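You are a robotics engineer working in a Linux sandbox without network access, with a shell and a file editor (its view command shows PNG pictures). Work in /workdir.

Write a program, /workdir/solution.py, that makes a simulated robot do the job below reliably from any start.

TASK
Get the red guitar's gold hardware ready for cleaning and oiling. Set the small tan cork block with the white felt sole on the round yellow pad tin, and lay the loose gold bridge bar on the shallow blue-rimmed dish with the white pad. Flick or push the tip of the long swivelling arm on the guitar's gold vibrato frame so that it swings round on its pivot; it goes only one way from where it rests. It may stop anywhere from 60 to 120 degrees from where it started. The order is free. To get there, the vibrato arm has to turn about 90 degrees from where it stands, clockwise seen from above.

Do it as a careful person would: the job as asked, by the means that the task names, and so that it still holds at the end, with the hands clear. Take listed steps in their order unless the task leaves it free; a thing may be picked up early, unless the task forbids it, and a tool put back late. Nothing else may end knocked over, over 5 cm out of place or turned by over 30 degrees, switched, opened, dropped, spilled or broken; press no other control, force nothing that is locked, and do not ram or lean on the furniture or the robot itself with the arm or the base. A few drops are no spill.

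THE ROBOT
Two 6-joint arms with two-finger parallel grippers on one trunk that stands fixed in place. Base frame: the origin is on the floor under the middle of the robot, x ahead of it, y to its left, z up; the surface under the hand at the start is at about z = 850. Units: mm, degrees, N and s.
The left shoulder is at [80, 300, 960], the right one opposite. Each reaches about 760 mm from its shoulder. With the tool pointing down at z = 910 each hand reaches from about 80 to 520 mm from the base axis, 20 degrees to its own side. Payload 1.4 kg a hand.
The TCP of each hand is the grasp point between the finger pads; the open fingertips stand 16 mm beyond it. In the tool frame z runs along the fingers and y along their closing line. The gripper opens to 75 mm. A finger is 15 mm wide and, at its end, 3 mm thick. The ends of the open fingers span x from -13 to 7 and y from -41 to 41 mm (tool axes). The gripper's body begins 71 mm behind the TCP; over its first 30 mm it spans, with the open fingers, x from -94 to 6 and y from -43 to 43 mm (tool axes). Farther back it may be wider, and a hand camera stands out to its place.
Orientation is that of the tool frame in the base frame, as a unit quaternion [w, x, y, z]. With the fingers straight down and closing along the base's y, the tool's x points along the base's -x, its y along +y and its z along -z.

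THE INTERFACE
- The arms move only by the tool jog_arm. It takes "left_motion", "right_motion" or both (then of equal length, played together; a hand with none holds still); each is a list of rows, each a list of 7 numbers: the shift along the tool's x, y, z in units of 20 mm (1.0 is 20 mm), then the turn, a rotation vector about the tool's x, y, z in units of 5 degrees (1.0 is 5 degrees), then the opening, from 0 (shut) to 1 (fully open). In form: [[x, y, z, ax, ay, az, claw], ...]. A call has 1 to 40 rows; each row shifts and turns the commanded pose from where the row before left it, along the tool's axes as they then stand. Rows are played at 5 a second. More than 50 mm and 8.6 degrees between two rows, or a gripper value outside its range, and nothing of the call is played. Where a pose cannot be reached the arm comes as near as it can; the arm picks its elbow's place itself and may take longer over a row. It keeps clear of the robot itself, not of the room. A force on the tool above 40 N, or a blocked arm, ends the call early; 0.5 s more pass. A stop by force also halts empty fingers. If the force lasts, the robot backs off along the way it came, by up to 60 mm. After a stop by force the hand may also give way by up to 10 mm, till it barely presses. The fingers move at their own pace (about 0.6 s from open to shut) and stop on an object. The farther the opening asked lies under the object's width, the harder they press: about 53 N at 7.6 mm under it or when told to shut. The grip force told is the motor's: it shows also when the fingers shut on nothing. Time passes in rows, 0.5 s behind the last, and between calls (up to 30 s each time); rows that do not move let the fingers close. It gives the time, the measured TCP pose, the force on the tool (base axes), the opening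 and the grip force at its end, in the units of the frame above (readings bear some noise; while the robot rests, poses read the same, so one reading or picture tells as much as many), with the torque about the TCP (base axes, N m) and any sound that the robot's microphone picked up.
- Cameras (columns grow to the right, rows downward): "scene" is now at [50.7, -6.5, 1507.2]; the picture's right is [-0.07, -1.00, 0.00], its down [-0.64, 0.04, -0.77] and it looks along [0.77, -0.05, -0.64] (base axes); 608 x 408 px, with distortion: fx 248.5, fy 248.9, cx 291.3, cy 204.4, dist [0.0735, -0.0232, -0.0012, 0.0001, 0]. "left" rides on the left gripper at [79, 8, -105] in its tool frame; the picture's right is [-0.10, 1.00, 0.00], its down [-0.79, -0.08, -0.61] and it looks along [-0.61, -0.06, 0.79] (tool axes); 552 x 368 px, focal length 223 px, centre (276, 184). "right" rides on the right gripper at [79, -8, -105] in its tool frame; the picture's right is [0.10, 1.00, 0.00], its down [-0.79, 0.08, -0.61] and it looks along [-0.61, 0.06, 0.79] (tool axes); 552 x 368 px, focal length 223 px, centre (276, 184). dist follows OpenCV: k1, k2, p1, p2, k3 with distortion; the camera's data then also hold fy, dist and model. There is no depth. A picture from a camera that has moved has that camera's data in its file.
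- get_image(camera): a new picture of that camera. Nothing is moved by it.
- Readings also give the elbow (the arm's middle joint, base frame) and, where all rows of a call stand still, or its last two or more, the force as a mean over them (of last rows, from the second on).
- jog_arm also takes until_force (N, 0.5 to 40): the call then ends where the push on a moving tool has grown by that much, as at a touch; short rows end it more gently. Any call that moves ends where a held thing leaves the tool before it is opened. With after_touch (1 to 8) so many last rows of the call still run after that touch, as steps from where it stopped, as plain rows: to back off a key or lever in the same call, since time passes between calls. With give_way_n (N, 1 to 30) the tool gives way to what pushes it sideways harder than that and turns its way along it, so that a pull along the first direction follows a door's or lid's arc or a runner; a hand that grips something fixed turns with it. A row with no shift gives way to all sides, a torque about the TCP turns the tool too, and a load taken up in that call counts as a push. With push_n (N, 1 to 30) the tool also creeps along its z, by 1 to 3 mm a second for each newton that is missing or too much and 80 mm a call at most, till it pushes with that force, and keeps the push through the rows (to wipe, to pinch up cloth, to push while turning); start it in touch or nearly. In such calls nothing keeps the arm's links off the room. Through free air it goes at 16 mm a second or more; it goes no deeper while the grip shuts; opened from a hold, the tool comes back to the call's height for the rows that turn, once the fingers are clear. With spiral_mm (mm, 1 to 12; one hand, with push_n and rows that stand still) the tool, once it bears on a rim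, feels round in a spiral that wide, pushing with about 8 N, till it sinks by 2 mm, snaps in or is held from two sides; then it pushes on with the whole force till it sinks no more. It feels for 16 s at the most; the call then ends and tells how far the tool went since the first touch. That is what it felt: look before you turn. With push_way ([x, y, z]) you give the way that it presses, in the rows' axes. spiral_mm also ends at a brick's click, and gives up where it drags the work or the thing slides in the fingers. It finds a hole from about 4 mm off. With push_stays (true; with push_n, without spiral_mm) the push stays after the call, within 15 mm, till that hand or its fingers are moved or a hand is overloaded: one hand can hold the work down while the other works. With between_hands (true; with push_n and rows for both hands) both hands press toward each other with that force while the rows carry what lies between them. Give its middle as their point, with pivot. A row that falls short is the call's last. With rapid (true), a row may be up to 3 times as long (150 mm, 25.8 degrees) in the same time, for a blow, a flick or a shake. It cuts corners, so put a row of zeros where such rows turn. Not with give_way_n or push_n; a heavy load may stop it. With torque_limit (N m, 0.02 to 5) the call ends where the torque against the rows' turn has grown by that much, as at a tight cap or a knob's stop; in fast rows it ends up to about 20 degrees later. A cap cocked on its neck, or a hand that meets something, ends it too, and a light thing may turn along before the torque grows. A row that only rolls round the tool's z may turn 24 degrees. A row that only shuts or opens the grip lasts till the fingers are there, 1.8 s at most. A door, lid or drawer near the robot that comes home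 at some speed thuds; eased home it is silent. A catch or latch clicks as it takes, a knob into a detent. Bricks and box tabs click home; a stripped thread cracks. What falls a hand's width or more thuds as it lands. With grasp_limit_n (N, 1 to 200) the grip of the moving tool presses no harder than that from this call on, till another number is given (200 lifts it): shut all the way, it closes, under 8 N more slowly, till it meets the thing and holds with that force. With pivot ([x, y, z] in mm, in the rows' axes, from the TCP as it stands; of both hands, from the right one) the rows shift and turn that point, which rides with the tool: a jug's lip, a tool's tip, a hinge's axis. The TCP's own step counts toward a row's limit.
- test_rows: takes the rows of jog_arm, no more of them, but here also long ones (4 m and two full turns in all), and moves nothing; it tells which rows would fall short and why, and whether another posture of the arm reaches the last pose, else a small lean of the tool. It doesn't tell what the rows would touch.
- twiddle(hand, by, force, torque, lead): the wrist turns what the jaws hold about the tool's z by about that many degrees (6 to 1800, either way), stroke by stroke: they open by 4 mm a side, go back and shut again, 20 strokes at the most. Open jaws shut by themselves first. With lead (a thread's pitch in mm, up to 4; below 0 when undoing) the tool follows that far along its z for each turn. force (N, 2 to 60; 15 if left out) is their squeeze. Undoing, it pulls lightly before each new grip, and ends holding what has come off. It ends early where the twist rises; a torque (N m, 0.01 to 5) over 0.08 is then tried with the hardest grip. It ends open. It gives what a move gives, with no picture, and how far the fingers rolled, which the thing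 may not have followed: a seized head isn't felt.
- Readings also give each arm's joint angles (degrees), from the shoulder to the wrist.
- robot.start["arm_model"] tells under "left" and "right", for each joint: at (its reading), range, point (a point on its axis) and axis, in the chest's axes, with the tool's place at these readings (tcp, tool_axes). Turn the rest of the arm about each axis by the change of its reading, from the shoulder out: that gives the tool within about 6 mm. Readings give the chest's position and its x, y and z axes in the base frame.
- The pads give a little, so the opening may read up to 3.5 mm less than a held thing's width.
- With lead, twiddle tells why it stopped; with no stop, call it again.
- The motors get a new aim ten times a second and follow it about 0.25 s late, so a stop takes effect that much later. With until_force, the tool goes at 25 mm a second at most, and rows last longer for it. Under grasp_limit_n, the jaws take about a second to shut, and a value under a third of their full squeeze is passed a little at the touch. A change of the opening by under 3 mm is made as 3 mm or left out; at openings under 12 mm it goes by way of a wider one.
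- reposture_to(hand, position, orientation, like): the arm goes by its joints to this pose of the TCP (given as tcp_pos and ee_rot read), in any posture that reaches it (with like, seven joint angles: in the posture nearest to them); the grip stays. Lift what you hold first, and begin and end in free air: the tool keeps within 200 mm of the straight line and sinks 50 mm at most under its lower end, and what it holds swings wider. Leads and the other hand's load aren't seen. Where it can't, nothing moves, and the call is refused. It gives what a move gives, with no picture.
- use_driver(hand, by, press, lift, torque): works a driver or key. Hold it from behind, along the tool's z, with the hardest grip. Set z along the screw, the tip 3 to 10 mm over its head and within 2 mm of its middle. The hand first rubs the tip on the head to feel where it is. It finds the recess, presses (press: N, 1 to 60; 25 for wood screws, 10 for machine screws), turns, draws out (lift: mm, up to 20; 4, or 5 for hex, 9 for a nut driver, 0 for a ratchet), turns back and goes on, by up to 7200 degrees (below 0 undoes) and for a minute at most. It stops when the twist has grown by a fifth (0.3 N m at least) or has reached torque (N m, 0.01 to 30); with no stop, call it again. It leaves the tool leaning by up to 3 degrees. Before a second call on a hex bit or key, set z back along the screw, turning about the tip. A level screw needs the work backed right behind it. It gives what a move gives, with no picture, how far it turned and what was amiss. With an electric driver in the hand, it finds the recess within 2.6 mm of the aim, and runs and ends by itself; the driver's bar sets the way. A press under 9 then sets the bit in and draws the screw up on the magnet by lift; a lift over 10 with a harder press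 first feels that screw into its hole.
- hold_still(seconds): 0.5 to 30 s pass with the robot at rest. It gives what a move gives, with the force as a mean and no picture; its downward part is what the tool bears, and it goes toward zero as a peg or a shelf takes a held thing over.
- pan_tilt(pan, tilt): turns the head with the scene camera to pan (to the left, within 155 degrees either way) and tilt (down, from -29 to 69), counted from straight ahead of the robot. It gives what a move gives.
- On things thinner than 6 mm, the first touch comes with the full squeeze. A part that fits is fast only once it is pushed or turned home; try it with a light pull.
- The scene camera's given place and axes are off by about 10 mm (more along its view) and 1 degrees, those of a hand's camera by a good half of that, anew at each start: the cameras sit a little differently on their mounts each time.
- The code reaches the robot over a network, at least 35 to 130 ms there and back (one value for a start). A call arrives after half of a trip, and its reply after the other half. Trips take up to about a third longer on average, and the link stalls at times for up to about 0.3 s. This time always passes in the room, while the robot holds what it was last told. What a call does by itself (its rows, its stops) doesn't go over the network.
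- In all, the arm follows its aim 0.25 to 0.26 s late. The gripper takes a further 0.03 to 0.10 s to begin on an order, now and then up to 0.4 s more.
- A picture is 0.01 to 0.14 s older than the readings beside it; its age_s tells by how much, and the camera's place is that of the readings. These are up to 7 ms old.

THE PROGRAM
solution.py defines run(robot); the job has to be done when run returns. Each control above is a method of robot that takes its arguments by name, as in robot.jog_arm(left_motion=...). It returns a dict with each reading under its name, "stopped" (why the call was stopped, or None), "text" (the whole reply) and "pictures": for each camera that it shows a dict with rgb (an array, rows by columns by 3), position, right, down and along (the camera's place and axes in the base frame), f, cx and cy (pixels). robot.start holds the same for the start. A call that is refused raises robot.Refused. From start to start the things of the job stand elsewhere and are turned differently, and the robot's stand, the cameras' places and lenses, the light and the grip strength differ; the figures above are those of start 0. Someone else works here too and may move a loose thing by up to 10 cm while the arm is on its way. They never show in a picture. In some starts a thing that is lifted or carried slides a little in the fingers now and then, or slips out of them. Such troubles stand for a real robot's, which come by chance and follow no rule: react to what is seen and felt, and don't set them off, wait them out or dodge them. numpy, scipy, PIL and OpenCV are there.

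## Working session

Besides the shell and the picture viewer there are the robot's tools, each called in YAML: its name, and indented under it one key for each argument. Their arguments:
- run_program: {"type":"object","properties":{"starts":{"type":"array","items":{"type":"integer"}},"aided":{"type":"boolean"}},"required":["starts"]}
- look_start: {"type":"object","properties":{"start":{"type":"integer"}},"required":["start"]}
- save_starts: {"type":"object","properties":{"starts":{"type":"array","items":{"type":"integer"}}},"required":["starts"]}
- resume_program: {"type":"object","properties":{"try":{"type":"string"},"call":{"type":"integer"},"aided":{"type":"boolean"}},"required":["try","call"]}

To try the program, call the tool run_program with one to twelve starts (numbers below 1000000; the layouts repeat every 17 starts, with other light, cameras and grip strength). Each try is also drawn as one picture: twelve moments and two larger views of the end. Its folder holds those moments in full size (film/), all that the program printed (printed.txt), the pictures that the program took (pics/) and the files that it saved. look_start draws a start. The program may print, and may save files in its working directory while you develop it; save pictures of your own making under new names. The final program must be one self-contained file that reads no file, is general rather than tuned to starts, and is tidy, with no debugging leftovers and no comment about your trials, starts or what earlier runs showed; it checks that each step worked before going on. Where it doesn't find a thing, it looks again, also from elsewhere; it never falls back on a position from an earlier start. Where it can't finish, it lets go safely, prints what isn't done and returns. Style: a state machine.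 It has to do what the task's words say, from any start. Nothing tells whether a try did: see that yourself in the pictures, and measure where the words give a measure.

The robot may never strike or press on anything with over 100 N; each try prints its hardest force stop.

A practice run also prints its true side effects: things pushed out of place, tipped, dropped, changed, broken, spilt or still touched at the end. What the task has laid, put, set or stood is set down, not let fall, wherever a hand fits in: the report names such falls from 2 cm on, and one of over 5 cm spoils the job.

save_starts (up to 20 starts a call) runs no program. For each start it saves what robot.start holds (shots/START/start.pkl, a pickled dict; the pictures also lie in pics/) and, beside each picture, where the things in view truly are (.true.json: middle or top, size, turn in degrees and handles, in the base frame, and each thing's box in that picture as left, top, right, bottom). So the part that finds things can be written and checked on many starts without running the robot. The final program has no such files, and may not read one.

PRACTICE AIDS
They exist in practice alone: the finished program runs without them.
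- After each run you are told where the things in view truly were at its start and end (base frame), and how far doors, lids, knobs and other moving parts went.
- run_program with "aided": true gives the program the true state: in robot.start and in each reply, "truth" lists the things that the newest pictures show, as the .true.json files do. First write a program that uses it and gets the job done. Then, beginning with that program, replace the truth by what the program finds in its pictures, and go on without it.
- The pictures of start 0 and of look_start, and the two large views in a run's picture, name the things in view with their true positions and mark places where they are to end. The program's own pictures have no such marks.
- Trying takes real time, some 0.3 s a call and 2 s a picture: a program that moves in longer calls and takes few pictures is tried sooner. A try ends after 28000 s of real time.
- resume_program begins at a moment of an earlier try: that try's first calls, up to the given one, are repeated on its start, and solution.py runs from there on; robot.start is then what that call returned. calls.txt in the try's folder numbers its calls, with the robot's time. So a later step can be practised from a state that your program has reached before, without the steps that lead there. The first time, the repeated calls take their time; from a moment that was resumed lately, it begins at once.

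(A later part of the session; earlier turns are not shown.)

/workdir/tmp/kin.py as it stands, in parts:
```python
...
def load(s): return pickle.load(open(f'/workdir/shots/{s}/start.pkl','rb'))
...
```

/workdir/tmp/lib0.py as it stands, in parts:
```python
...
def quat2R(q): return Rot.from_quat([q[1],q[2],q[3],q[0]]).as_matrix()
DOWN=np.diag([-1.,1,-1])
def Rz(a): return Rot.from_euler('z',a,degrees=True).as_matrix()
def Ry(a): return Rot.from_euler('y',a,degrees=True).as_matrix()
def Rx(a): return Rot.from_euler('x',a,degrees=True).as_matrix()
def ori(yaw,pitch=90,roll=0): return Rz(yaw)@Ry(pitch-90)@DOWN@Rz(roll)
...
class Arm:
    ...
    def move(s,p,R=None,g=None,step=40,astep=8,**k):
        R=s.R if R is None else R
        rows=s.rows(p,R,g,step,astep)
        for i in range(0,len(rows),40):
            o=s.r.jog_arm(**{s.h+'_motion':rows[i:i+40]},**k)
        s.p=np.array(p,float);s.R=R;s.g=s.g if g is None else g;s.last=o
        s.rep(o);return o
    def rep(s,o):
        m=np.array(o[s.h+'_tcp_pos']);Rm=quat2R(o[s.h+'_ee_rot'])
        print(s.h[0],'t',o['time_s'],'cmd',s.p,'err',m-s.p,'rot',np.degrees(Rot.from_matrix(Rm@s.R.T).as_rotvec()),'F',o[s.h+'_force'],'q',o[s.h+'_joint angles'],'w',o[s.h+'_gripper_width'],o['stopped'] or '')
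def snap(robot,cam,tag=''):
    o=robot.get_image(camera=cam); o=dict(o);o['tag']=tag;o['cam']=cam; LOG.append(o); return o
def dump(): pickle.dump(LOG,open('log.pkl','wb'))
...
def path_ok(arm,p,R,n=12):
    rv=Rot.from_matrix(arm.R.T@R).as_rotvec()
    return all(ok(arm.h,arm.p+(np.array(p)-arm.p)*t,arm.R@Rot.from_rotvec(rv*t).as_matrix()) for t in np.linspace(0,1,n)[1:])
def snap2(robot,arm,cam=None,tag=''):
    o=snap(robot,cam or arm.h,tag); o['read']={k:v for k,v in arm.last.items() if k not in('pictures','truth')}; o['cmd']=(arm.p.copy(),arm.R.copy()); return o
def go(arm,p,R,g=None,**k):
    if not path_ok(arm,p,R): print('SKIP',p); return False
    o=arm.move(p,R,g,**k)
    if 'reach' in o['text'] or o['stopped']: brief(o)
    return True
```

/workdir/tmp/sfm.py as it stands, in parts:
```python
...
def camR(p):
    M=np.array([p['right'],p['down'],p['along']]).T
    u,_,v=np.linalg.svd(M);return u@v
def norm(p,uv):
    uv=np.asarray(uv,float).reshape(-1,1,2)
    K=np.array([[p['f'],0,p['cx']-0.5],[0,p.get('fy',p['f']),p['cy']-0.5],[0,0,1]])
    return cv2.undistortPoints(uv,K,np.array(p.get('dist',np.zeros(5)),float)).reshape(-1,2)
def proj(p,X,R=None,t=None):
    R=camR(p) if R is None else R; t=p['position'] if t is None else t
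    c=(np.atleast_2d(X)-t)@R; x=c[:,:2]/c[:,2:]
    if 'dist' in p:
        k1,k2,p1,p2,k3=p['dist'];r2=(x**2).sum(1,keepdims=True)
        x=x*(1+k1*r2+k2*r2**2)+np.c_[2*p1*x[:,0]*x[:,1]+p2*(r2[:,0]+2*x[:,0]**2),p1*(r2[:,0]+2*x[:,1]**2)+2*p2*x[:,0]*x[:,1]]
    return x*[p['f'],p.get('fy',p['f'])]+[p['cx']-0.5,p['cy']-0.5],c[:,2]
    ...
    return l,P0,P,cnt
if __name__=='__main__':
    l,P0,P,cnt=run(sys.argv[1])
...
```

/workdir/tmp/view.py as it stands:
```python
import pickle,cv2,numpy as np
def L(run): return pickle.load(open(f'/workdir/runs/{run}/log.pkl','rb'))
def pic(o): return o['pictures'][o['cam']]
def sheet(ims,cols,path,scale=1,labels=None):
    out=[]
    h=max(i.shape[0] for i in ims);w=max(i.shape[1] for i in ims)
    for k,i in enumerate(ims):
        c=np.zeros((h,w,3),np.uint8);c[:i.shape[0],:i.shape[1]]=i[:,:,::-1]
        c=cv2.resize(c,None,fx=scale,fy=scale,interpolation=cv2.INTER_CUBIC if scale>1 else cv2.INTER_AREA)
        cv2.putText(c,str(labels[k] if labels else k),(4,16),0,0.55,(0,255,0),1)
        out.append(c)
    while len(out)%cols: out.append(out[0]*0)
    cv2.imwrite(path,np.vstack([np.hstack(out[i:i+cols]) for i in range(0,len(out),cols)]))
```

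run_program:
  starts: [7]
  aided: true

```text
start 7: the program ran to its end; ended at 27 s after 37 calls; force stops 0; side effects: none; picture: runs/005_start7/film.png
truly, at the start (base frame, mm): felt polishing block middle [410.0, -169.0, 864.0], turned -109.0 degrees; oil pad tin middle [526.0, -173.0, 856.0], turned 56.0 degrees; gold guitar bridge middle [541.0, -16.0, 857.0], turned -121.0 degrees; alcohol pad dish middle [443.0, 230.0, 856.0], turned -61.0 degrees; vibrato arm middle [813.0, -21.0, 942.0], turned to 0.0 degrees (shut 0.0, open 130.0); guitar pick middle [448.0, -450.0, 851.0], turned -90.0 degrees; guitar pick middle [596.0, -321.0, 851.0], turned 40.0 degrees; gold control knob middle [400.0, -70.0, 857.0], turned -90.0 degrees; gold control knob middle [598.0, 172.0, 857.0], turned -90.0 degrees; gold control knob middle [635.0, 280.0, 857.0], turned -90.0 degrees; gold control knob middle [620.0, 210.0, 857.0], turned -90.0 degrees; soldering block middle [620.0, -485.0, 859.0], turned -90.0 degrees; guitar pick middle [692.0, -379.0, 853.0], turned 110.0 degrees; tone link middle [747.0, 148.0, 905.0]; neck tone pot middle [762.0, 177.0, 914.0], turned -118.0 degrees; gauss meter middle [774.0, 515.0, 863.0], turned -78.0 degrees
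truly, at the end (base frame, mm): felt polishing block middle [410.0, -169.0, 864.0], turned -109.0 degrees; gold guitar bridge middle [541.0, -16.0, 857.0], turned -121.0 degrees; alcohol pad dish middle [443.0, 230.0, 856.0], turned -61.0 degrees; vibrato arm middle [813.0, -21.0, 942.0], turned to 0.0 degrees (shut 0.0, open 130.0); gold control knob middle [598.0, 172.0, 857.0], turned -90.0 degrees; felt oil dauber middle [610.0, 430.0, 877.0], turned -55.0 degrees; gold control knob middle [635.0, 280.0, 857.0], turned -90.0 degrees; gold control knob middle [620.0, 210.0, 857.0], turned -90.0 degrees; gold control knob middle [400.0, -70.0, 857.0], turned -90.0 degrees; tone link middle [747.0, 148.0, 905.0]; neck tone pot middle [762.0, 177.0, 914.0], turned -118.0 degrees; gauss meter middle [774.0, 515.0, 863.0], turned -78.0 degrees; polishing cloth middle [795.0, 164.0, 900.0], its own corners [[749.0, 272.0, 852.0], [696.0, 29.0, 901.0], [881.0, 78.0, 901.0], [874.0, 271.0, 901.0]], 95% lying open; output jack middle [806.0, 239.0, 909.0], turned -92.0 degrees
truly, parts that move: vibrato arm turns from 0 (shut) to 130 (open) degrees: 0 at the start, 0 to 0 on the way, 0 at the end; neck tone pot shaft turns from 0 (shut) to 300 (open) degrees: 95 at the start, 95 to 95 on the way, 95 at the end
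 75.0 
r t 7.3 cmd [ 330.   40. 1230.] err [ 1.4 -4.8  3.9] rot [ 0.2 -0.3 -0.5] F [0.7, -1.2, 1.2] q [40.2, -13.3, 0.0, 103.4, -0.5, 60.7, -0.1] w 75.0 
r t 8.0 cmd [ 330.   40. 1230.] err [ 1.3 -4.8  3.9] rot [ 0.2 -0.4 -0.6] F [1.4, -0.5, 1.4] q [40.1, -13.3, 0.0, 103.4, -0.4, 60.7, -0.1] w 75.0 
r t 8.8 cmd [ 330.   40. 1230.] err [ 1.3 -4.8  3.8] rot [ 0.2 -0.3 -0.5] F [1.0, -0.1, 2.1] q [40.2, -13.3, 0.0, 103.4, -0.4, 60.7, -0.1] w 75.0 
r t 10.6 cmd [ 330.   40. 1230.] err [-1.7 -1.1  4.7] rot [ 0.1 -0.3 -0.1] F [-1.7, 0.1, -0.9] q [35.6, -10.2, 0.0, 103.6, -3.6, 55.6, 44.8] w 75.0 
r t 11.3 cmd [ 330.   40. 1230.] err [-1.7 -1.1  4.6] rot [ 0.1 -0.3 -0.1] F [-1.1, 0.9, 0.2] q [35.6, -10.2, 0.0, 103.6, -3.6, 55.6, 44.8] w 75.0 
r t 13.2 cmd [ 330.   40. 1230.] err [-0.7  0.7  3. ] rot [-0.1 -0.1  0.1] F [2.0, 2.5, 2.3] q [33.7, -8.9, 0.0, 109.7, -10.8, 53.6, 89.7] w 75.0 
r t 13.9 cmd [ 330.   40. 1230.] err [-0.6  0.6  2.9] rot [-0.1 -0.1  0.1] F [0.4, -0.2, 1.9] q [33.7, -8.8, 0.0, 109.7, -10.8, 53.6, 89.7] w 75.0 
r t 15.2 cmd [ 330.   40. 1230.] err [-0.3  0.   3.4] rot [ 0.3 -0.5  0.2] F [-0.9, 1.0, 1.0] q [33.5, -8.8, 0.0, 110.2, -11.9, 53.4, 89.9] w 0.0 
r t 15.9 cmd [ 330.   40. 1230.] err [-0.3  0.   3.4] rot [ 0.3 -0.5  0.1] F [0.5, 0.6, 2.0] q [33.5, -8.8, 0.0, 110.2, -11.9, 53.4, 89.9] w 0.0 
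r t 19.1 cmd [ 330.   40. 1230.] err [3.4 0.6 0.1] rot [ 0.2  0.2 -0. ] F [3.7, 1.5, 2.6] q [40.4, -12.1, 0.0, 103.2, -1.1, 60.4, 0.2] w 0.0 
r t 19.8 cmd [ 330.   40. 1230.] err [3.1 0.4 0.4] rot [0.2 0.1 0. ] F [2.3, 1.3, 2.3] q [40.4, -12.2, 0.0, 103.2, -1.1, 60.4, 0.2] w 0.0 
r t 21.6 cmd [ 330.   40. 1230.] err [ 2.3  0.5 -1.6] rot [-0.2  0.6  0.1] F [3.4, 2.3, 5.1] q [46.2, -15.8, 0.0, 108.7, -2.5, 66.1, -44.6] w 0.0 
r t 22.4 cmd [ 330.   40. 1230.] err [ 2.2  0.7 -1.7] rot [-0.2  0.6  0.1] F [2.3, 1.2, 2.2] q [46.2, -15.8, 0.0, 108.7, -2.5, 66.1, -44.7] w 0.0 
r t 24.2 cmd [ 330.   40. 1230.] err [ 2.6  0.7 -2.2] rot [-0.3  0.7  0.1] F [0.7, -0.2, -1.5] q [48.8, -17.8, 0.0, 117.2, -8.9, 68.6, -89.7] w 0.0 
r t 25.0 cmd [ 330.   40. 1230.] err [ 2.7  0.8 -2.3] rot [-0.3  0.7  0.1] F [1.1, 1.1, 0.7] q [48.8, -17.8, 0.0, 117.2, -8.9, 68.6, -89.7] w 0.0 
r t 26.2 cmd [ 330.   40. 1230.] err [ 2.6  0.8 -1.9] rot [-0.2  0.5  0.1] F [2.2, 1.6, 1.9] q [48.8, -17.8, 0.0, 117.4, -9.3, 68.6, -89.7] w 75.0 
r t 27.0 cmd [ 330.   40. 1230.] err [ 2.6  0.8 -1.9] rot [-0.2  0.5  0.1] F [1.4, 1.7, 1.0] q [48.8, -17.8, 0.0, 117.4, -9.3, 68.6, -89.7] w 75.0
```

```bash
cd /workdir/tmp; cat > grip.py <<'EOF'
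from sfm import *
from lib0 import quat2R
l=L('005_start7')
ims=[]
for k in (0,2,3,4,6,7):
    o=l[2*k];p=pic(o)
    R=Rot.from_rotvec(np.radians([.5,.7,.7])).as_matrix()@camR(p);t=p['position']+[11,-3.5,-12]
    tcp=np.array(o['read']['right_tcp_pos']);Rt=quat2R(o['read']['right_ee_rot'])
    # orthographic-like resample on the plane z=tcp z, in (tool z, horizontal) axes, 3 px/mm
    a=Rt[:,2];b=np.cross([0,0,1],a);b/=np.linalg.norm(b)
    U,V=np.meshgrid(np.arange(40,-180,-0.4),np.arange(-120,120,0.4))
    X=tcp+U.reshape(-1,1)*a+V.reshape(-1,1)*b
    uv,z=proj(p,X,R,t);uv=uv.reshape(*U.shape,2).astype(np.float32)
    im=cv2.remap(p['rgb'],uv[...,0],uv[...,1],cv2.INTER_CUBIC)
    im=(255*(im/255.)**0.6).astype(np.uint8)
    for g in range(0,im.shape[1],50): im[::4,g]=(255,255,0)
    for g in range(0,im.shape[0],50): im[g,::4]=(255,255,0)
    cv2.circle(im,(100,300),3,(255,0,0),-1)
    ims.append(im)
sheet(ims,3,'a.png',labels=[l[2*k]['tag'] for k in (0,2,3,4,6,7)])
EOF
python3 grip.py
```

```text
(no output)
```

View /workdir/tmp/a.png

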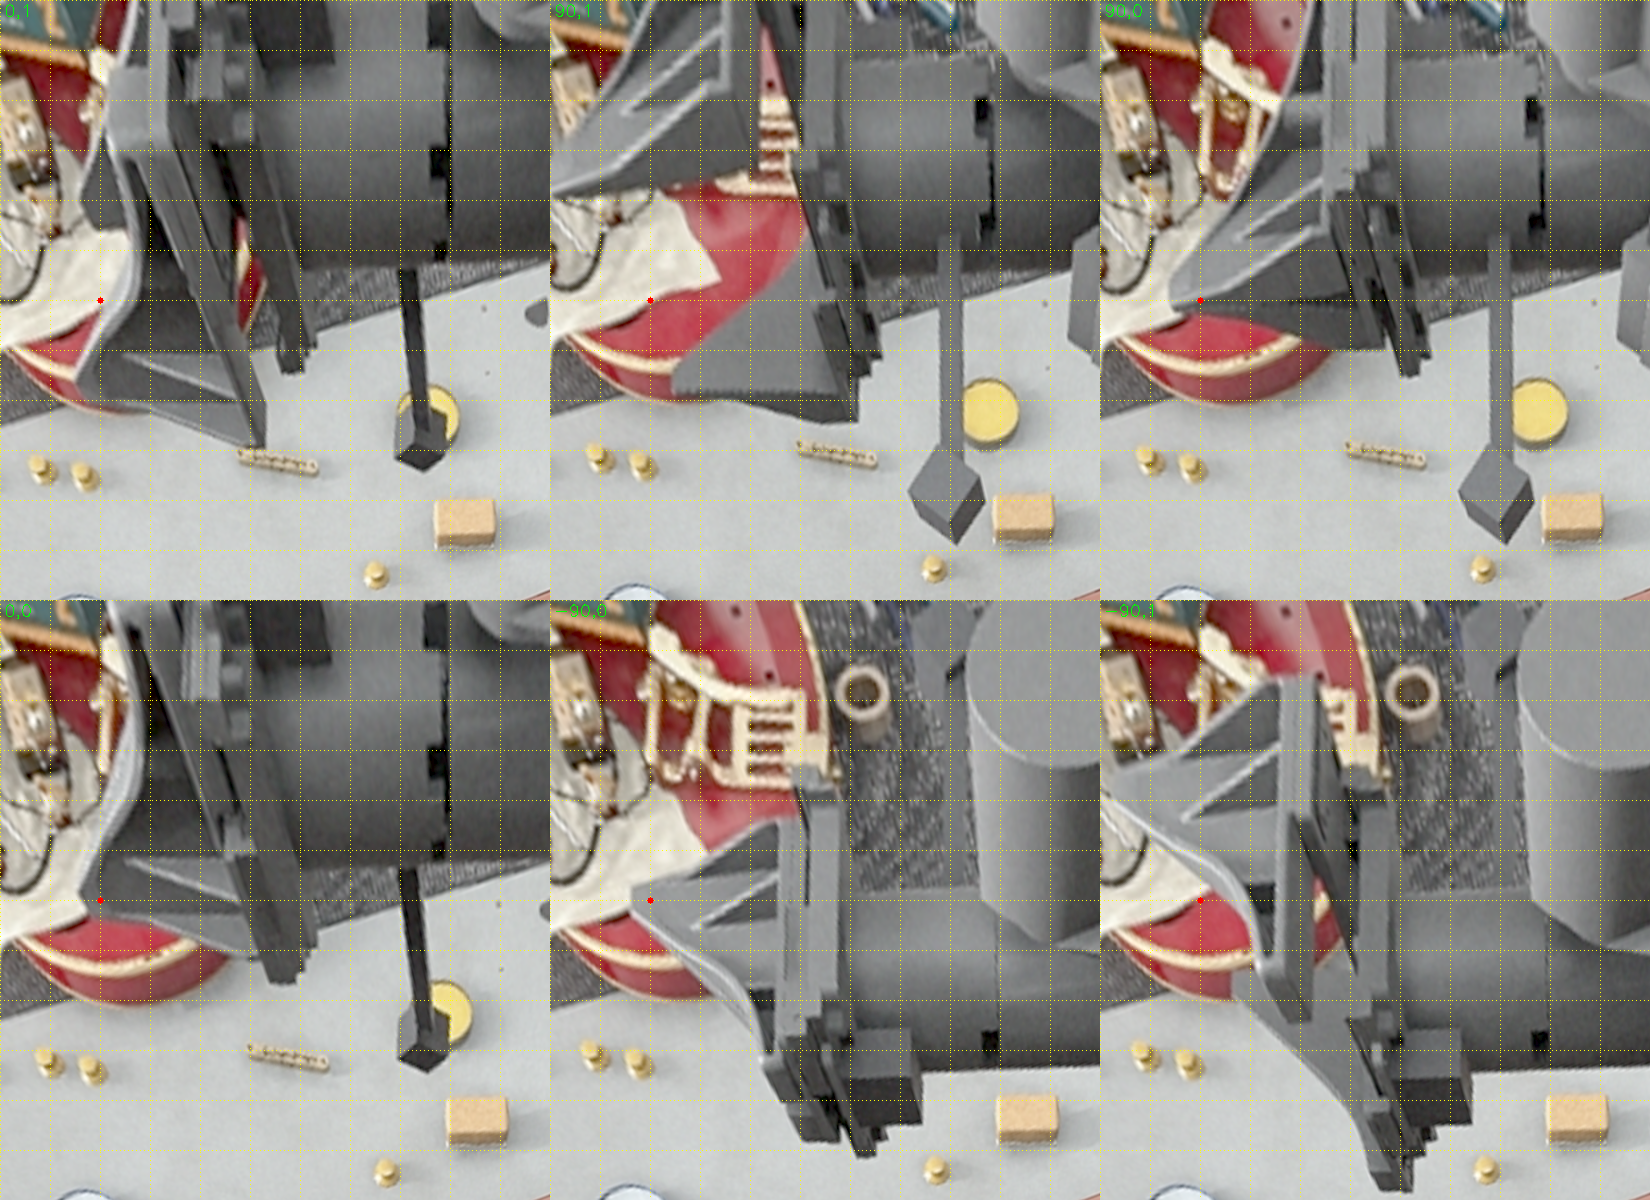

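```bash
cd /workdir/tmp
cat > rect.py <<'EOF'
from sfm import *
def rect(p,pose,z,x0=900,y0=70,W=200,H=170,s=4):
    V,U=np.meshgrid(np.arange(W*s)/s,np.arange(H*s)/s)
    X=np.c_[(x0-U).ravel(),(y0-V).ravel(),np.full(U.size,z)]
    uv,_=proj(p,X,*pose);uv=uv.reshape(*U.shape,2).astype(np.float32)
    im=cv2.remap(p['rgb'],uv[...,0],uv[...,1],cv2.INTER_CUBIC)
    for g in range(0,W,20): im[::5,g*s]=(0,255,255);cv2.putText(im,str(y0-g),(g*s+2,H*s-4),0,0.4,(255,255,0))
    for g in range(0,H,20): im[g*s,::5]=(0,255,255);cv2.putText(im,str(x0-g),(2,g*s+12),0,0.4,(255,255,0))
    for X in ([855,6],[781,-56]): cv2.circle(im,((y0-X[1])*s,(x0-X[0])*s),3,(0,0,255),-1)
    return im
if __name__=='__main__':
    l=L('004_start7');P=pickle.load(open('../runs/004_start7/sfm.pkl','rb'))[0]
    sheet([rect(pic(l[i]),P[i],z) for i,z in((27,944),(57,944),(27,904),(57,904))],2,'a.png')
EOF
python3 rect.py
```

```text
(no output)
```

View /workdir/tmp/a.png

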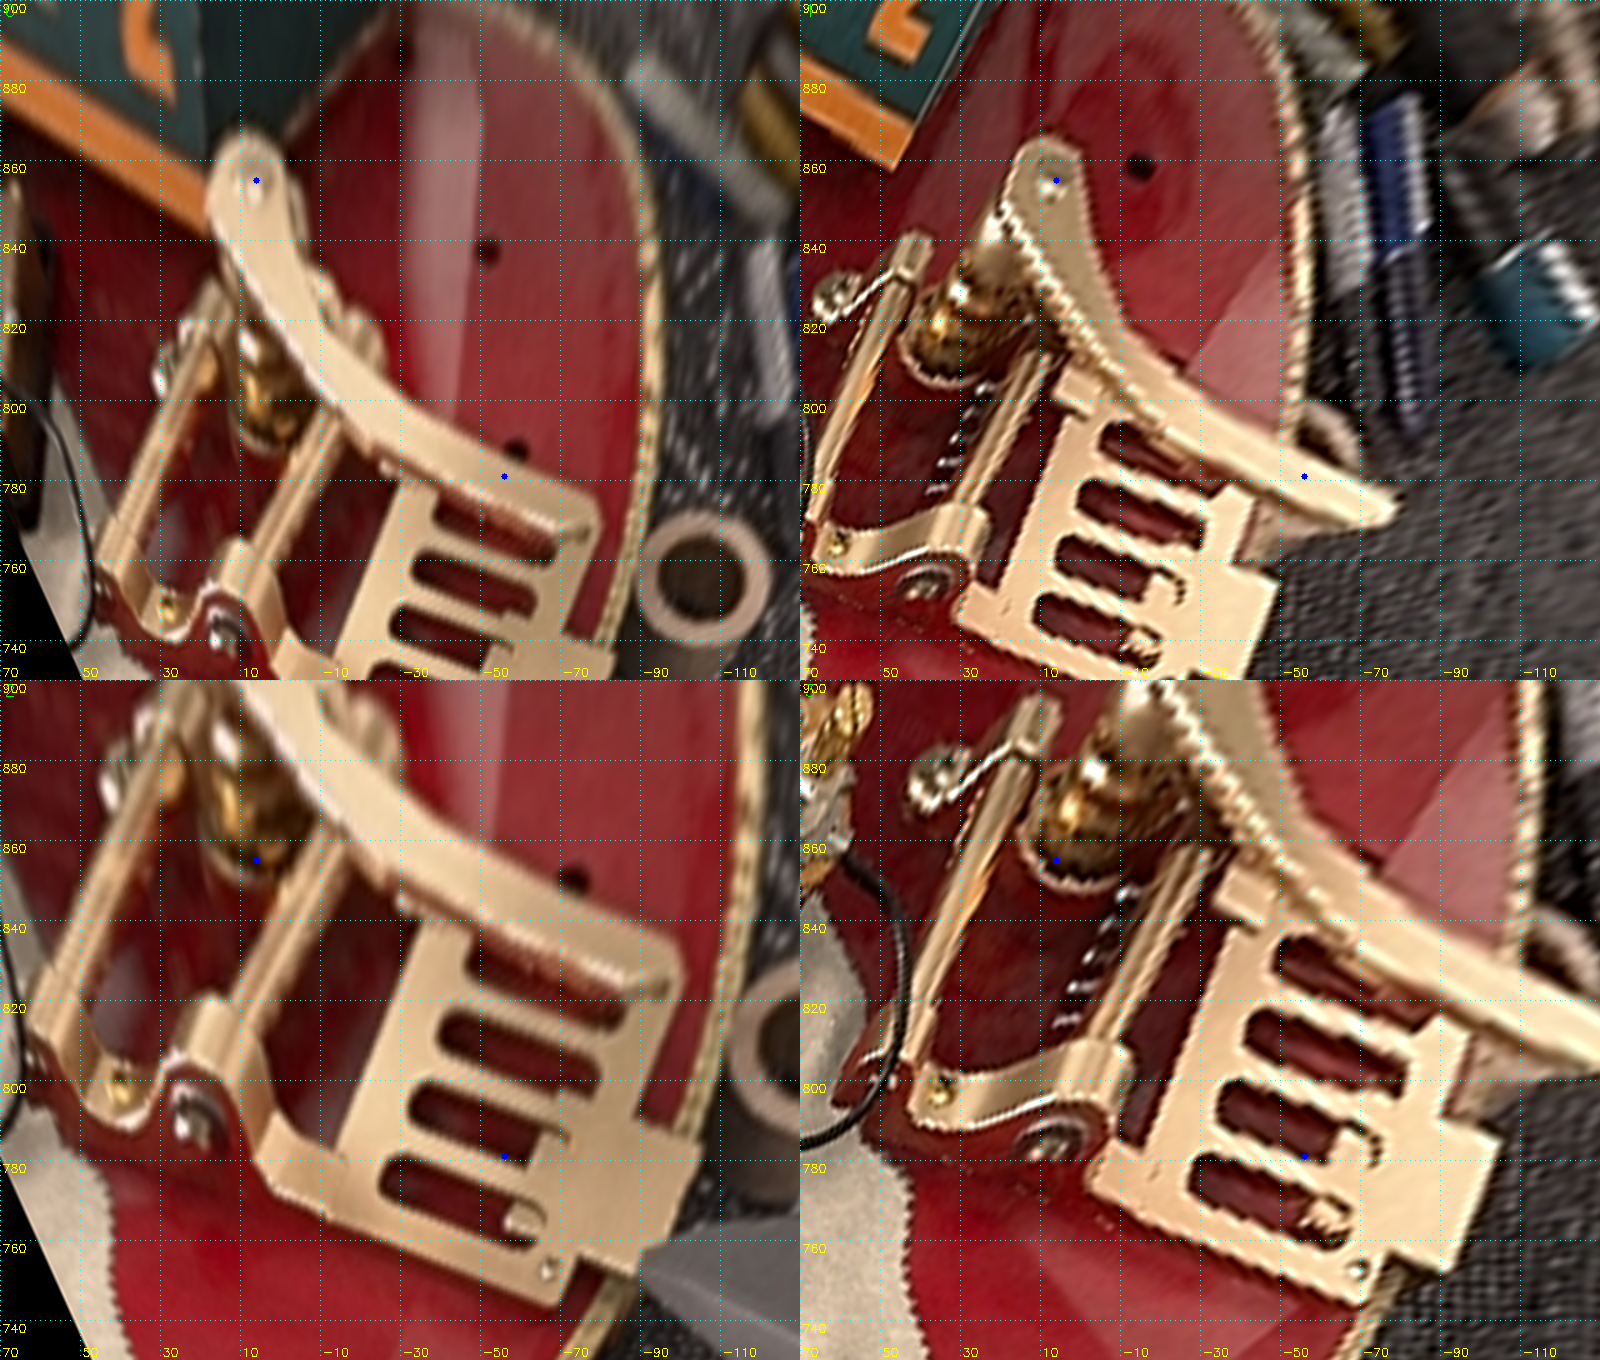

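```bash
cd /workdir
sed -i "s/^        print(s.h\[0\],'t'/        if VERB: print(s.h[0],'t'/; s/^LOG=\[\]/LOG=[];VERB=False/; s/print('SKIP',p); //" tmp/lib0.py
cat tmp/lib0.py > solution.py; cat >> solution.py <<'EOF'
def run(robot):
    L=Arm(robot,'left');R=Arm(robot,'right')
    rng=np.random.default_rng(int(abs(robot.start['head pan, tilt'][0])*10))
    go(R,R.p+[0,0,60],R.R);go(L,L.p+[0,0,60],L.R)
    go(R,[330,-420,990],ori(-20,80));go(L,[330,420,990],ori(20,80))
    robot.pan_tilt(pan=0,tilt=48); snap(robot,'scene')
    piv=np.array([t for t in robot.start['truth'] if t['name']=='vibrato arm'][0]['pivot'])
    for A,sg in((R,-1),(L,1)):
        n=0
        while n<12:
            p=np.array([rng.uniform(400,560),sg*rng.uniform(0,250)+piv[1]/2,rng.uniform(930,1010)])
            yaw=np.degrees(np.arctan2(p[1]-300*sg,p[0]-60))
            Rr=Rz(yaw)@Ry(-rng.uniform(0,35))@Rx(rng.uniform(-10,10))@DOWN@Rz(rng.uniform(-60,100)*-sg)
            if not path_ok(A,p,Rr): continue
            go(A,p,Rr);A.move(A.p);snap2(robot,A);n+=1
        go(A,[480,sg*200,1040],ori(-sg*15,50,60))
        n=0
        while n<10:
            tgt=piv+[-90,rng.uniform(-80,40),0]
            yaw=np.degrees(np.arctan2(tgt[1]-300*sg,tgt[0]-60))
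            r=min(rng.uniform(620,780),np.hypot(tgt[1]-300*sg,tgt[0]-60))
            p=np.array([60+r*np.cos(np.radians(yaw)),sg*300+r*np.sin(np.radians(yaw)),rng.uniform(995,1050)])
            Rr=ori(yaw+rng.uniform(-12,12),rng.uniform(8,40),rng.uniform(70,105))
            if not path_ok(A,p,Rr): continue
            go(A,p,Rr);A.move(A.p);snap2(robot,A,tag='vib');n+=1
        go(A,[560,sg*200,1060],ori(-sg*15,40,60));go(A,[330,sg*420,990],ori(sg*20,80))
    robot.pan_tilt(pan=15,tilt=40); snap(robot,'scene')
    dump()
EOF
```

```text
(no output)
```

run_program:
  starts: [0,3,8]
  aided: true

```text
start 0: the program ran to its end; ended at 145 s after 146 calls; force stops 0; side effects: none; picture: runs/006_start0/film.png
truly, at the start (base frame, mm): felt polishing block middle [494.0, -92.0, 864.0], turned 25.0 degrees; oil pad tin middle [479.0, -271.0, 856.0], turned -111.0 degrees; gold guitar bridge middle [462.0, -25.0, 857.0], turned 20.0 degrees; alcohol pad dish middle [476.0, 188.0, 856.0], turned -147.0 degrees; vibrato arm middle [813.0, -21.0, 942.0], turned to 0.0 degrees (shut 0.0, open 130.0); guitar pick middle [448.0, -450.0, 851.0], turned -90.0 degrees; guitar pick middle [596.0, -321.0, 851.0], turned 40.0 degrees; gold control knob middle [400.0, -70.0, 857.0], turned -90.0 degrees; gold control knob middle [635.0, 280.0, 857.0], turned -90.0 degrees; gold control knob middle [598.0, 172.0, 857.0], turned -90.0 degrees; gold control knob middle [620.0, 210.0, 857.0], turned -90.0 degrees; felt oil dauber middle [610.0, 430.0, 877.0], turned -55.0 degrees; soldering block middle [620.0, -485.0, 859.0], turned -90.0 degrees; guitar pick middle [692.0, -379.0, 853.0], turned 110.0 degrees; tone link middle [747.0, 148.0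, 905.0]; neck tone pot middle [762.0, 177.0, 914.0], turned -118.0 degrees
truly, at the end (base frame, mm): felt polishing block middle [494.0, -92.0, 864.0], turned 25.0 degrees; oil pad tin middle [479.0, -271.0, 856.0], turned -111.0 degrees; gold guitar bridge middle [462.0, -25.0, 857.0], turned 20.0 degrees; alcohol pad dish middle [476.0, 188.0, 856.0], turned -147.0 degrees; vibrato arm middle [813.0, -21.0, 942.0], turned to 0.0 degrees (shut 0.0, open 130.0); guitar pick middle [448.0, -450.0, 851.0], turned -90.0 degrees; felt oil dauber middle [610.0, 430.0, 877.0], turned -55.0 degrees; guitar pick middle [596.0, -321.0, 851.0], turned 40.0 degrees; soldering block middle [620.0, -485.0, 859.0], turned -90.0 degrees; gold control knob middle [635.0, 280.0, 857.0], turned -90.0 degrees; gold control knob middle [400.0, -70.0, 857.0], turned -90.0 degrees; gold control knob middle [620.0, 210.0, 857.0], turned -90.0 degrees; guitar pick middle [692.0, -379.0, 853.0], turned 110.0 degrees; gold control knob middle [598.0, 172.0, 857.0], turned -90.0 degrees; brass wool tip cleaner middle [650.0, -670.0, 863.0], turned -90.0 degrees; guitar pick middle [750.0, -397.0, 853.0], turned -15.0 degrees
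truly, parts that move: vibrato arm turns from 0 (shut) to 130 (open) degrees: 0 at the start, 0 to 0 on the way, 0 at the end; meter key slides from 0 (shut) to 2 (open) mm: -0 at the start, -0 to -0 on the way, -0 at the end; vibrato rocker turns from -2 (shut) to 12 (open) degrees: -0 at the start, -0 to -0 on the way, -0 at the end; bridge tone pot shaft turns from 0 (shut) to 300 (open) degrees: 205 at the start, 205 to 205 on the way, 205 at the end; neck tone pot shaft turns from 0 (shut) to 300 (open) degrees: 95 at the start, 95 to 95 on the way, 95 at the end; bridge volume pot shaft turns from 0 (shut) to 300 (open) degrees: 260 at the start, 260 to 260 on the way, 260 at the end

start 3: the program ran to its end; ended at 136 s after 146 calls; force stops 1, the hardest at 40 N; side effects: none; picture: runs/006_start3/film.png
truly, at the start (base frame, mm): felt polishing block middle [467.0, 17.0, 864.0], turned 53.0 degrees; oil pad tin middle [507.0, -78.0, 856.0], turned 150.0 degrees; gold guitar bridge middle [528.0, 151.0, 857.0], turned -5.0 degrees; alcohol pad dish middle [411.0, 177.0, 856.0], turned 159.0 degrees; vibrato arm middle [813.0, 79.0, 942.0], turned to 0.0 degrees (shut 0.0, open 130.0); guitar pick middle [448.0, -350.0, 851.0], turned -90.0 degrees; gold control knob middle [598.0, 272.0, 857.0], turned -90.0 degrees; guitar pick middle [596.0, -221.0, 851.0], turned 40.0 degrees; gold control knob middle [620.0, 310.0, 857.0], turned -90.0 degrees; soldering block middle [620.0, -385.0, 859.0], turned -90.0 degrees; gold control knob middle [635.0, 380.0, 857.0], turned -90.0 degrees; gold control knob middle [400.0, 30.0, 857.0], turned -90.0 degrees; guitar pick middle [692.0, -279.0, 853.0], turned 110.0 degrees;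 felt oil dauber middle [610.0, 530.0, 877.0], turned -55.0 degrees; tone link middle [747.0, 248.0, 905.0]; guitar pick middle [750.0, -297.0, 853.0], turned -15.0 degrees
truly, at the end (base frame, mm): felt polishing block middle [549.0, -8.0, 864.0], turned 57.0 degrees; oil pad tin middle [507.0, -78.0, 856.0], turned 150.0 degrees; gold guitar bridge middle [528.0, 151.0, 857.0], turned -5.0 degrees; alcohol pad dish middle [411.0, 177.0, 856.0], turned 159.0 degrees; vibrato arm middle [813.0, 79.0, 942.0], turned to 0.0 degrees (shut 0.0, open 130.0); guitar pick middle [448.0, -350.0, 851.0], turned -90.0 degrees; soldering block middle [620.0, -385.0, 859.0], turned -90.0 degrees; felt oil dauber middle [610.0, 530.0, 877.0], turned -55.0 degrees; gold control knob middle [598.0, 272.0, 857.0], turned -90.0 degrees; gold control knob middle [635.0, 380.0, 857.0], turned -90.0 degrees; gold control knob middle [620.0, 310.0, 857.0], turned -90.0 degrees; guitar pick middle [596.0, -221.0, 851.0], turned 40.0 degrees; brass wool tip cleaner middle [650.0, -570.0, 863.0], turned -90.0 degrees; guitar pick middle [692.0, -279.0, 853.0], turned 110.0 degrees; gold control knob middle [400.0, 30.0, 857.0], turned -90.0 degrees; soldering iron middle [719.0, -470.0, 898.0], turned 180.0 degrees
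truly, parts that move: vibrato arm turns from 0 (shut) to 130 (open) degrees: 0 at the start, 0 to 0 on the way, 0 at the end; vibrato rocker turns from -2 (shut) to 12 (open) degrees: -0 at the start, -0 to -0 on the way, -0 at the end; bridge volume pot shaft turns from 0 (shut) to 300 (open) degrees: 260 at the start, 260 to 260 on the way, 260 at the end; bridge tone pot shaft turns from 0 (shut) to 300 (open) degrees: 205 at the start, 205 to 205 on the way, 205 at the end; neck tone pot shaft turns from 0 (shut) to 300 (open) degrees: 95 at the start, 95 to 95 on the way, 95 at the end

start 8: the program ran to its end; ended at 139 s after 146 calls; force stops 0; side effects: none; picture: runs/006_start8/film.png
truly, at the start (base frame, mm): felt polishing block middle [555.0, -63.0, 864.0], turned 56.0 degrees; oil pad tin middle [388.0, -67.0, 856.0], turned -96.0 degrees; gold guitar bridge middle [416.0, 175.0, 857.0], turned -178.0 degrees; alcohol pad dish middle [438.0, 312.0, 856.0], turned 82.0 degrees; vibrato arm middle [813.0, 179.0, 942.0], turned to 0.0 degrees (shut 0.0, open 130.0); guitar pick middle [448.0, -250.0, 851.0], turned -90.0 degrees; gold control knob middle [400.0, 130.0, 857.0], turned -90.0 degrees; soldering block middle [620.0, -285.0, 859.0], turned -90.0 degrees; guitar pick middle [596.0, -121.0, 851.0], turned 40.0 degrees; brass wool tip cleaner middle [650.0, -470.0, 863.0], turned -90.0 degrees; guitar pick middle [692.0, -179.0, 853.0], turned 110.0 degrees; soldering iron middle [719.0, -370.0, 898.0], turned 180.0 degrees; tone link middle [747.0, 348.0, 905.0]; iron stand middle [745.0, -370.0, 878.0], turned -90.0 degrees; copper earth claw middle [595.0, -605.0, 854.0], turned -65.0 degrees; guitar pick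 middle [750.0, -197.0, 853.0], turned -15.0 degrees
truly, at the end (base frame, mm): felt polishing block middle [481.0, -63.0, 864.0], turned 58.0 degrees; oil pad tin middle [388.0, -67.0, 856.0], turned -96.0 degrees; gold guitar bridge middle [416.0, 175.0, 857.0], turned -178.0 degrees; alcohol pad dish middle [438.0, 312.0, 856.0], turned 82.0 degrees; vibrato arm middle [813.0, 179.0, 942.0], turned to 0.0 degrees (shut 0.0, open 130.0); guitar pick middle [448.0, -250.0, 851.0], turned -90.0 degrees; gold control knob middle [598.0, 372.0, 857.0], turned -90.0 degrees; gold control knob middle [620.0, 410.0, 857.0], turned -90.0 degrees; gold control knob middle [400.0, 130.0, 857.0], turned -90.0 degrees; gold control knob middle [635.0, 480.0, 857.0], turned -90.0 degrees; soldering block middle [620.0, -285.0, 859.0], turned -90.0 degrees; brass wool tip cleaner middle [650.0, -470.0, 863.0], turned -90.0 degrees; copper earth claw middle [595.0, -605.0, 854.0], turned -65.0 degrees; felt oil dauber middle [610.0, 630.0, 877.0], turned -55.0 degrees; copper earth claw middle [655.0, -600.0, 854.0], turned 70.0 degrees; guitar pick middle [596.0, -121.0, 851.0], turned 40.0 degrees
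truly, parts that move: vibrato arm turns from 0 (shut) to 130 (open) degrees: 0 at the start, 0 to 0 on the way, 0 at the end; vibrato rocker turns from -2 (shut) to 12 (open) degrees: -0 at the start, -0 to -0 on the way, -0 at the end; bridge volume pot shaft turns from 0 (shut) to 300 (open) degrees: 260 at the start, 260 to 260 on the way, 260 at the end; bridge tone pot shaft turns from 0 (shut) to 300 (open) degrees: 205 at the start, 205 to 205 on the way, 205 at the end; neck tone pot shaft turns from 0 (shut) to 300 (open) degrees: 95 at the start, 95 to 95 on the way, 95 at the end
```

```bash
cd /workdir/tmp; cat ../runs/006_start3/printed.txt | cut -c1-400; grep -n -i -B1 -A1 "stop\|force" ../runs/006_start3/calls.txt | head; python3 - <<'EOF'
from view import *
np.set_printoptions(precision=1,suppress=True,linewidth=170)
l=L('006_start3')
for i,o in enumerate(l):
    if o['cam']!='scene':
        e=np.array(o['read'][o['cam']+'_tcp_pos'])-o['cmd'][0]
        if np.abs(e).max()>12: print(i,o['cam'],o['cmd'][0],e,o['read']['time_s'],o['read'][o['cam']+'_joint angles'])
EOF
export OMP_NUM_THREADS=1 OPENBLAS_NUM_THREADS=1
(python3 sfm.py 006_start0 > s0.txt; python3 sfm.py 006_start8 > s8.txt) & python3 sfm.py 006_start3 > s3.txt; wait; grep "scale 0.8" s0.txt s3.txt s8.txt; cut -c1-130 s3.txt | sed -n '9,200p' | awk 'NR%3==1'
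```

```text
37 left [ 765.    93.8 1026.9] [ -5.2  -0.3 -45.5] 115.7 [17.9, 67.7, 0.0, 27.6, 23.9, 81.6, -94.7]
38 left [ 736.8   88.3 1027.7] [ -1.6   0.3 -42.1] 118.1 [24.2, 57.3, 0.0, 57.1, -10.4, 105.5, -67.5]
39 left [ 654.9   78.3 1028.1] [ -0.7  -1.9 -21.1] 120.0 [28.3, 39.1, 0.0, 76.3, -1.2, 106.3, -65.9]
40 left [750.7 132.2 999.6] [ -8.3   0.6 -18.6] 122.0 [15.8, 51.6, 0.0, 69.5, -15.5, 83.6, -87.5]
41 left [ 752.   137.4 1000.4] [ -7.9   1.9 -17.1] 123.7 [19.1, 54.4, 0.0, 67.2, -19.8, 99.9, -82.2]
42 left [ 669.8  116.7 1047.7] [ -1.   -1.3 -21. ] 125.7 [23.7, 35.7, 0.0, 85.8, -16.9, 101.9, -71.6]
43 left [ 763.7  102.8 1024.6] [ -7.1   0.7 -21.2] 127.7 [21.1, 59.1, 0.0, 51.7, -4.7, 98.3, -93.2]
44 left [ 749.1  133.7 1011.1] [ -4.7   0.8 -37.5] 129.5 [18.1, 55.2, 0.0, 57.5, 3.5, 94.0, -101.0]
s0.txt:scale 0.8 med 0.2759369754088078 anch 0.3655233591865255 63 61
s0.txt:scale 0.8 med 0.27591740722840596 anch 0.3720075212109655 63 61
s3.txt:scale 0.8 med 0.2744228233491079 anch 0.3819086086534597 58 49
s3.txt:scale 0.8 med 0.2743718750394311 anch 0.3803445362383068 58 49
s8.txt:scale 0.8 med 0.30278648873523895 anch 0.2800624394034338 32 29
s8.txt:scale 0.8 med 0.30299215473956614 anch 0.2802814640720047 32 29
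0 scene 95.0 [-0.1  1.  -0.1] [ 2.7 -7.2 -8.5]
3 r 28 rot [ 0.8 -1.4 -1.4] tool [ 0.9 -1.5  1.2] dTCP [ 1.1  6.8 -1.1] q [ 28.  31.  76.  46.  88. -10.]
6 r 29 rot [ 0.3 -1.1 -1.5] tool [ 0.5 -1.4  1.2] dTCP [2.1 3.6 0.9] q [24. 47. 43. 72. 80.  6.]
9 r 27 rot [ 0.6 -1.1 -1.5] tool [ 1.2 -0.6  1.3] dTCP [-0.2  5.8 -1.5] q [ 38.  39.  52.  76.  87. -41.]
12 r 49 rot [ 1.  -0.9 -1.2] tool [ 1.  -0.6  1.3] dTCP [ 0.2  4.3 -0.4] q [ 43.  42.  60.  53. 100. -40.]
15 r 134 rot [ 0.8 -0.3 -0.1] tool [-0.8  0.1  0.4] dTCP [-2.1  2.9  5.1] q [ 21.  46.  70. -11.  72.  88.]
18 r 151 rot [ 0.8 -0.4 -0.2] tool [-0.8 -0.1  0.5] dTCP [-0.9 -0.2  5.2] q [ 27.  36.  93. -28.  84.  86.]
21 r 94 rot [ 1.  -0.5 -0.2] tool [-0.9 -0.1  0.7] dTCP [-0.6 -0.8  6.2] q [ 21.  47.  65. -11.  82.  83.]
24 l 61 rot [-0.1  4.2 -0.3] tool [ 2.7  3.3 -0.2] dTCP [-2.6  5.8 -3.7] q [  8.  -1. 105.  45.  89. -29.]
27 l 44 rot [ 0.8  4.1 -0.4] tool [-0.1  4.2  0.3] dTCP [-1.3  9.9  0.1] q [21. 36. 64. 60. 92. 13.]
30 l 119 rot [ 1.8  3.8 -0.2] tool [ 3.5  2.4 -0.2] dTCP [ 1.5 12.6 -3.5] q [ 28.  23.  74.  53.  85. -52.]
33 l 86 rot [-0.7  4.3 -0.7] tool [-0.9  4.3  0.1] dTCP [-4.3  4.5 -0.7] q [ 6. 36. 69. 49. 89. 30.]
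36 l 190 rot [ 3.   6.4 -0.4] tool [ 6.9  1.8 -0.2] dTCP [ -4.6  15.1 -35.2] q [ 23.  60.  30.  31.  85. -74.]
39 l 215 rot [ 2.5  4.  -0.5] tool [4.1 1.5 1.8] dTCP [  6.6   9.9 -14. ] q [ 28.  39.  76.  -1. 106. -66.]
42 l 205 rot [ 2.3  4.1 -0.5] tool [4.3 1.  1.5] dTCP [  7.8   8.  -15.2] q [ 24.  36.  86. -17. 102. -72.]
45 scene 80.0 [-0.3  1.  -0. ] [ 4.3 -7.9 -5.5]
```

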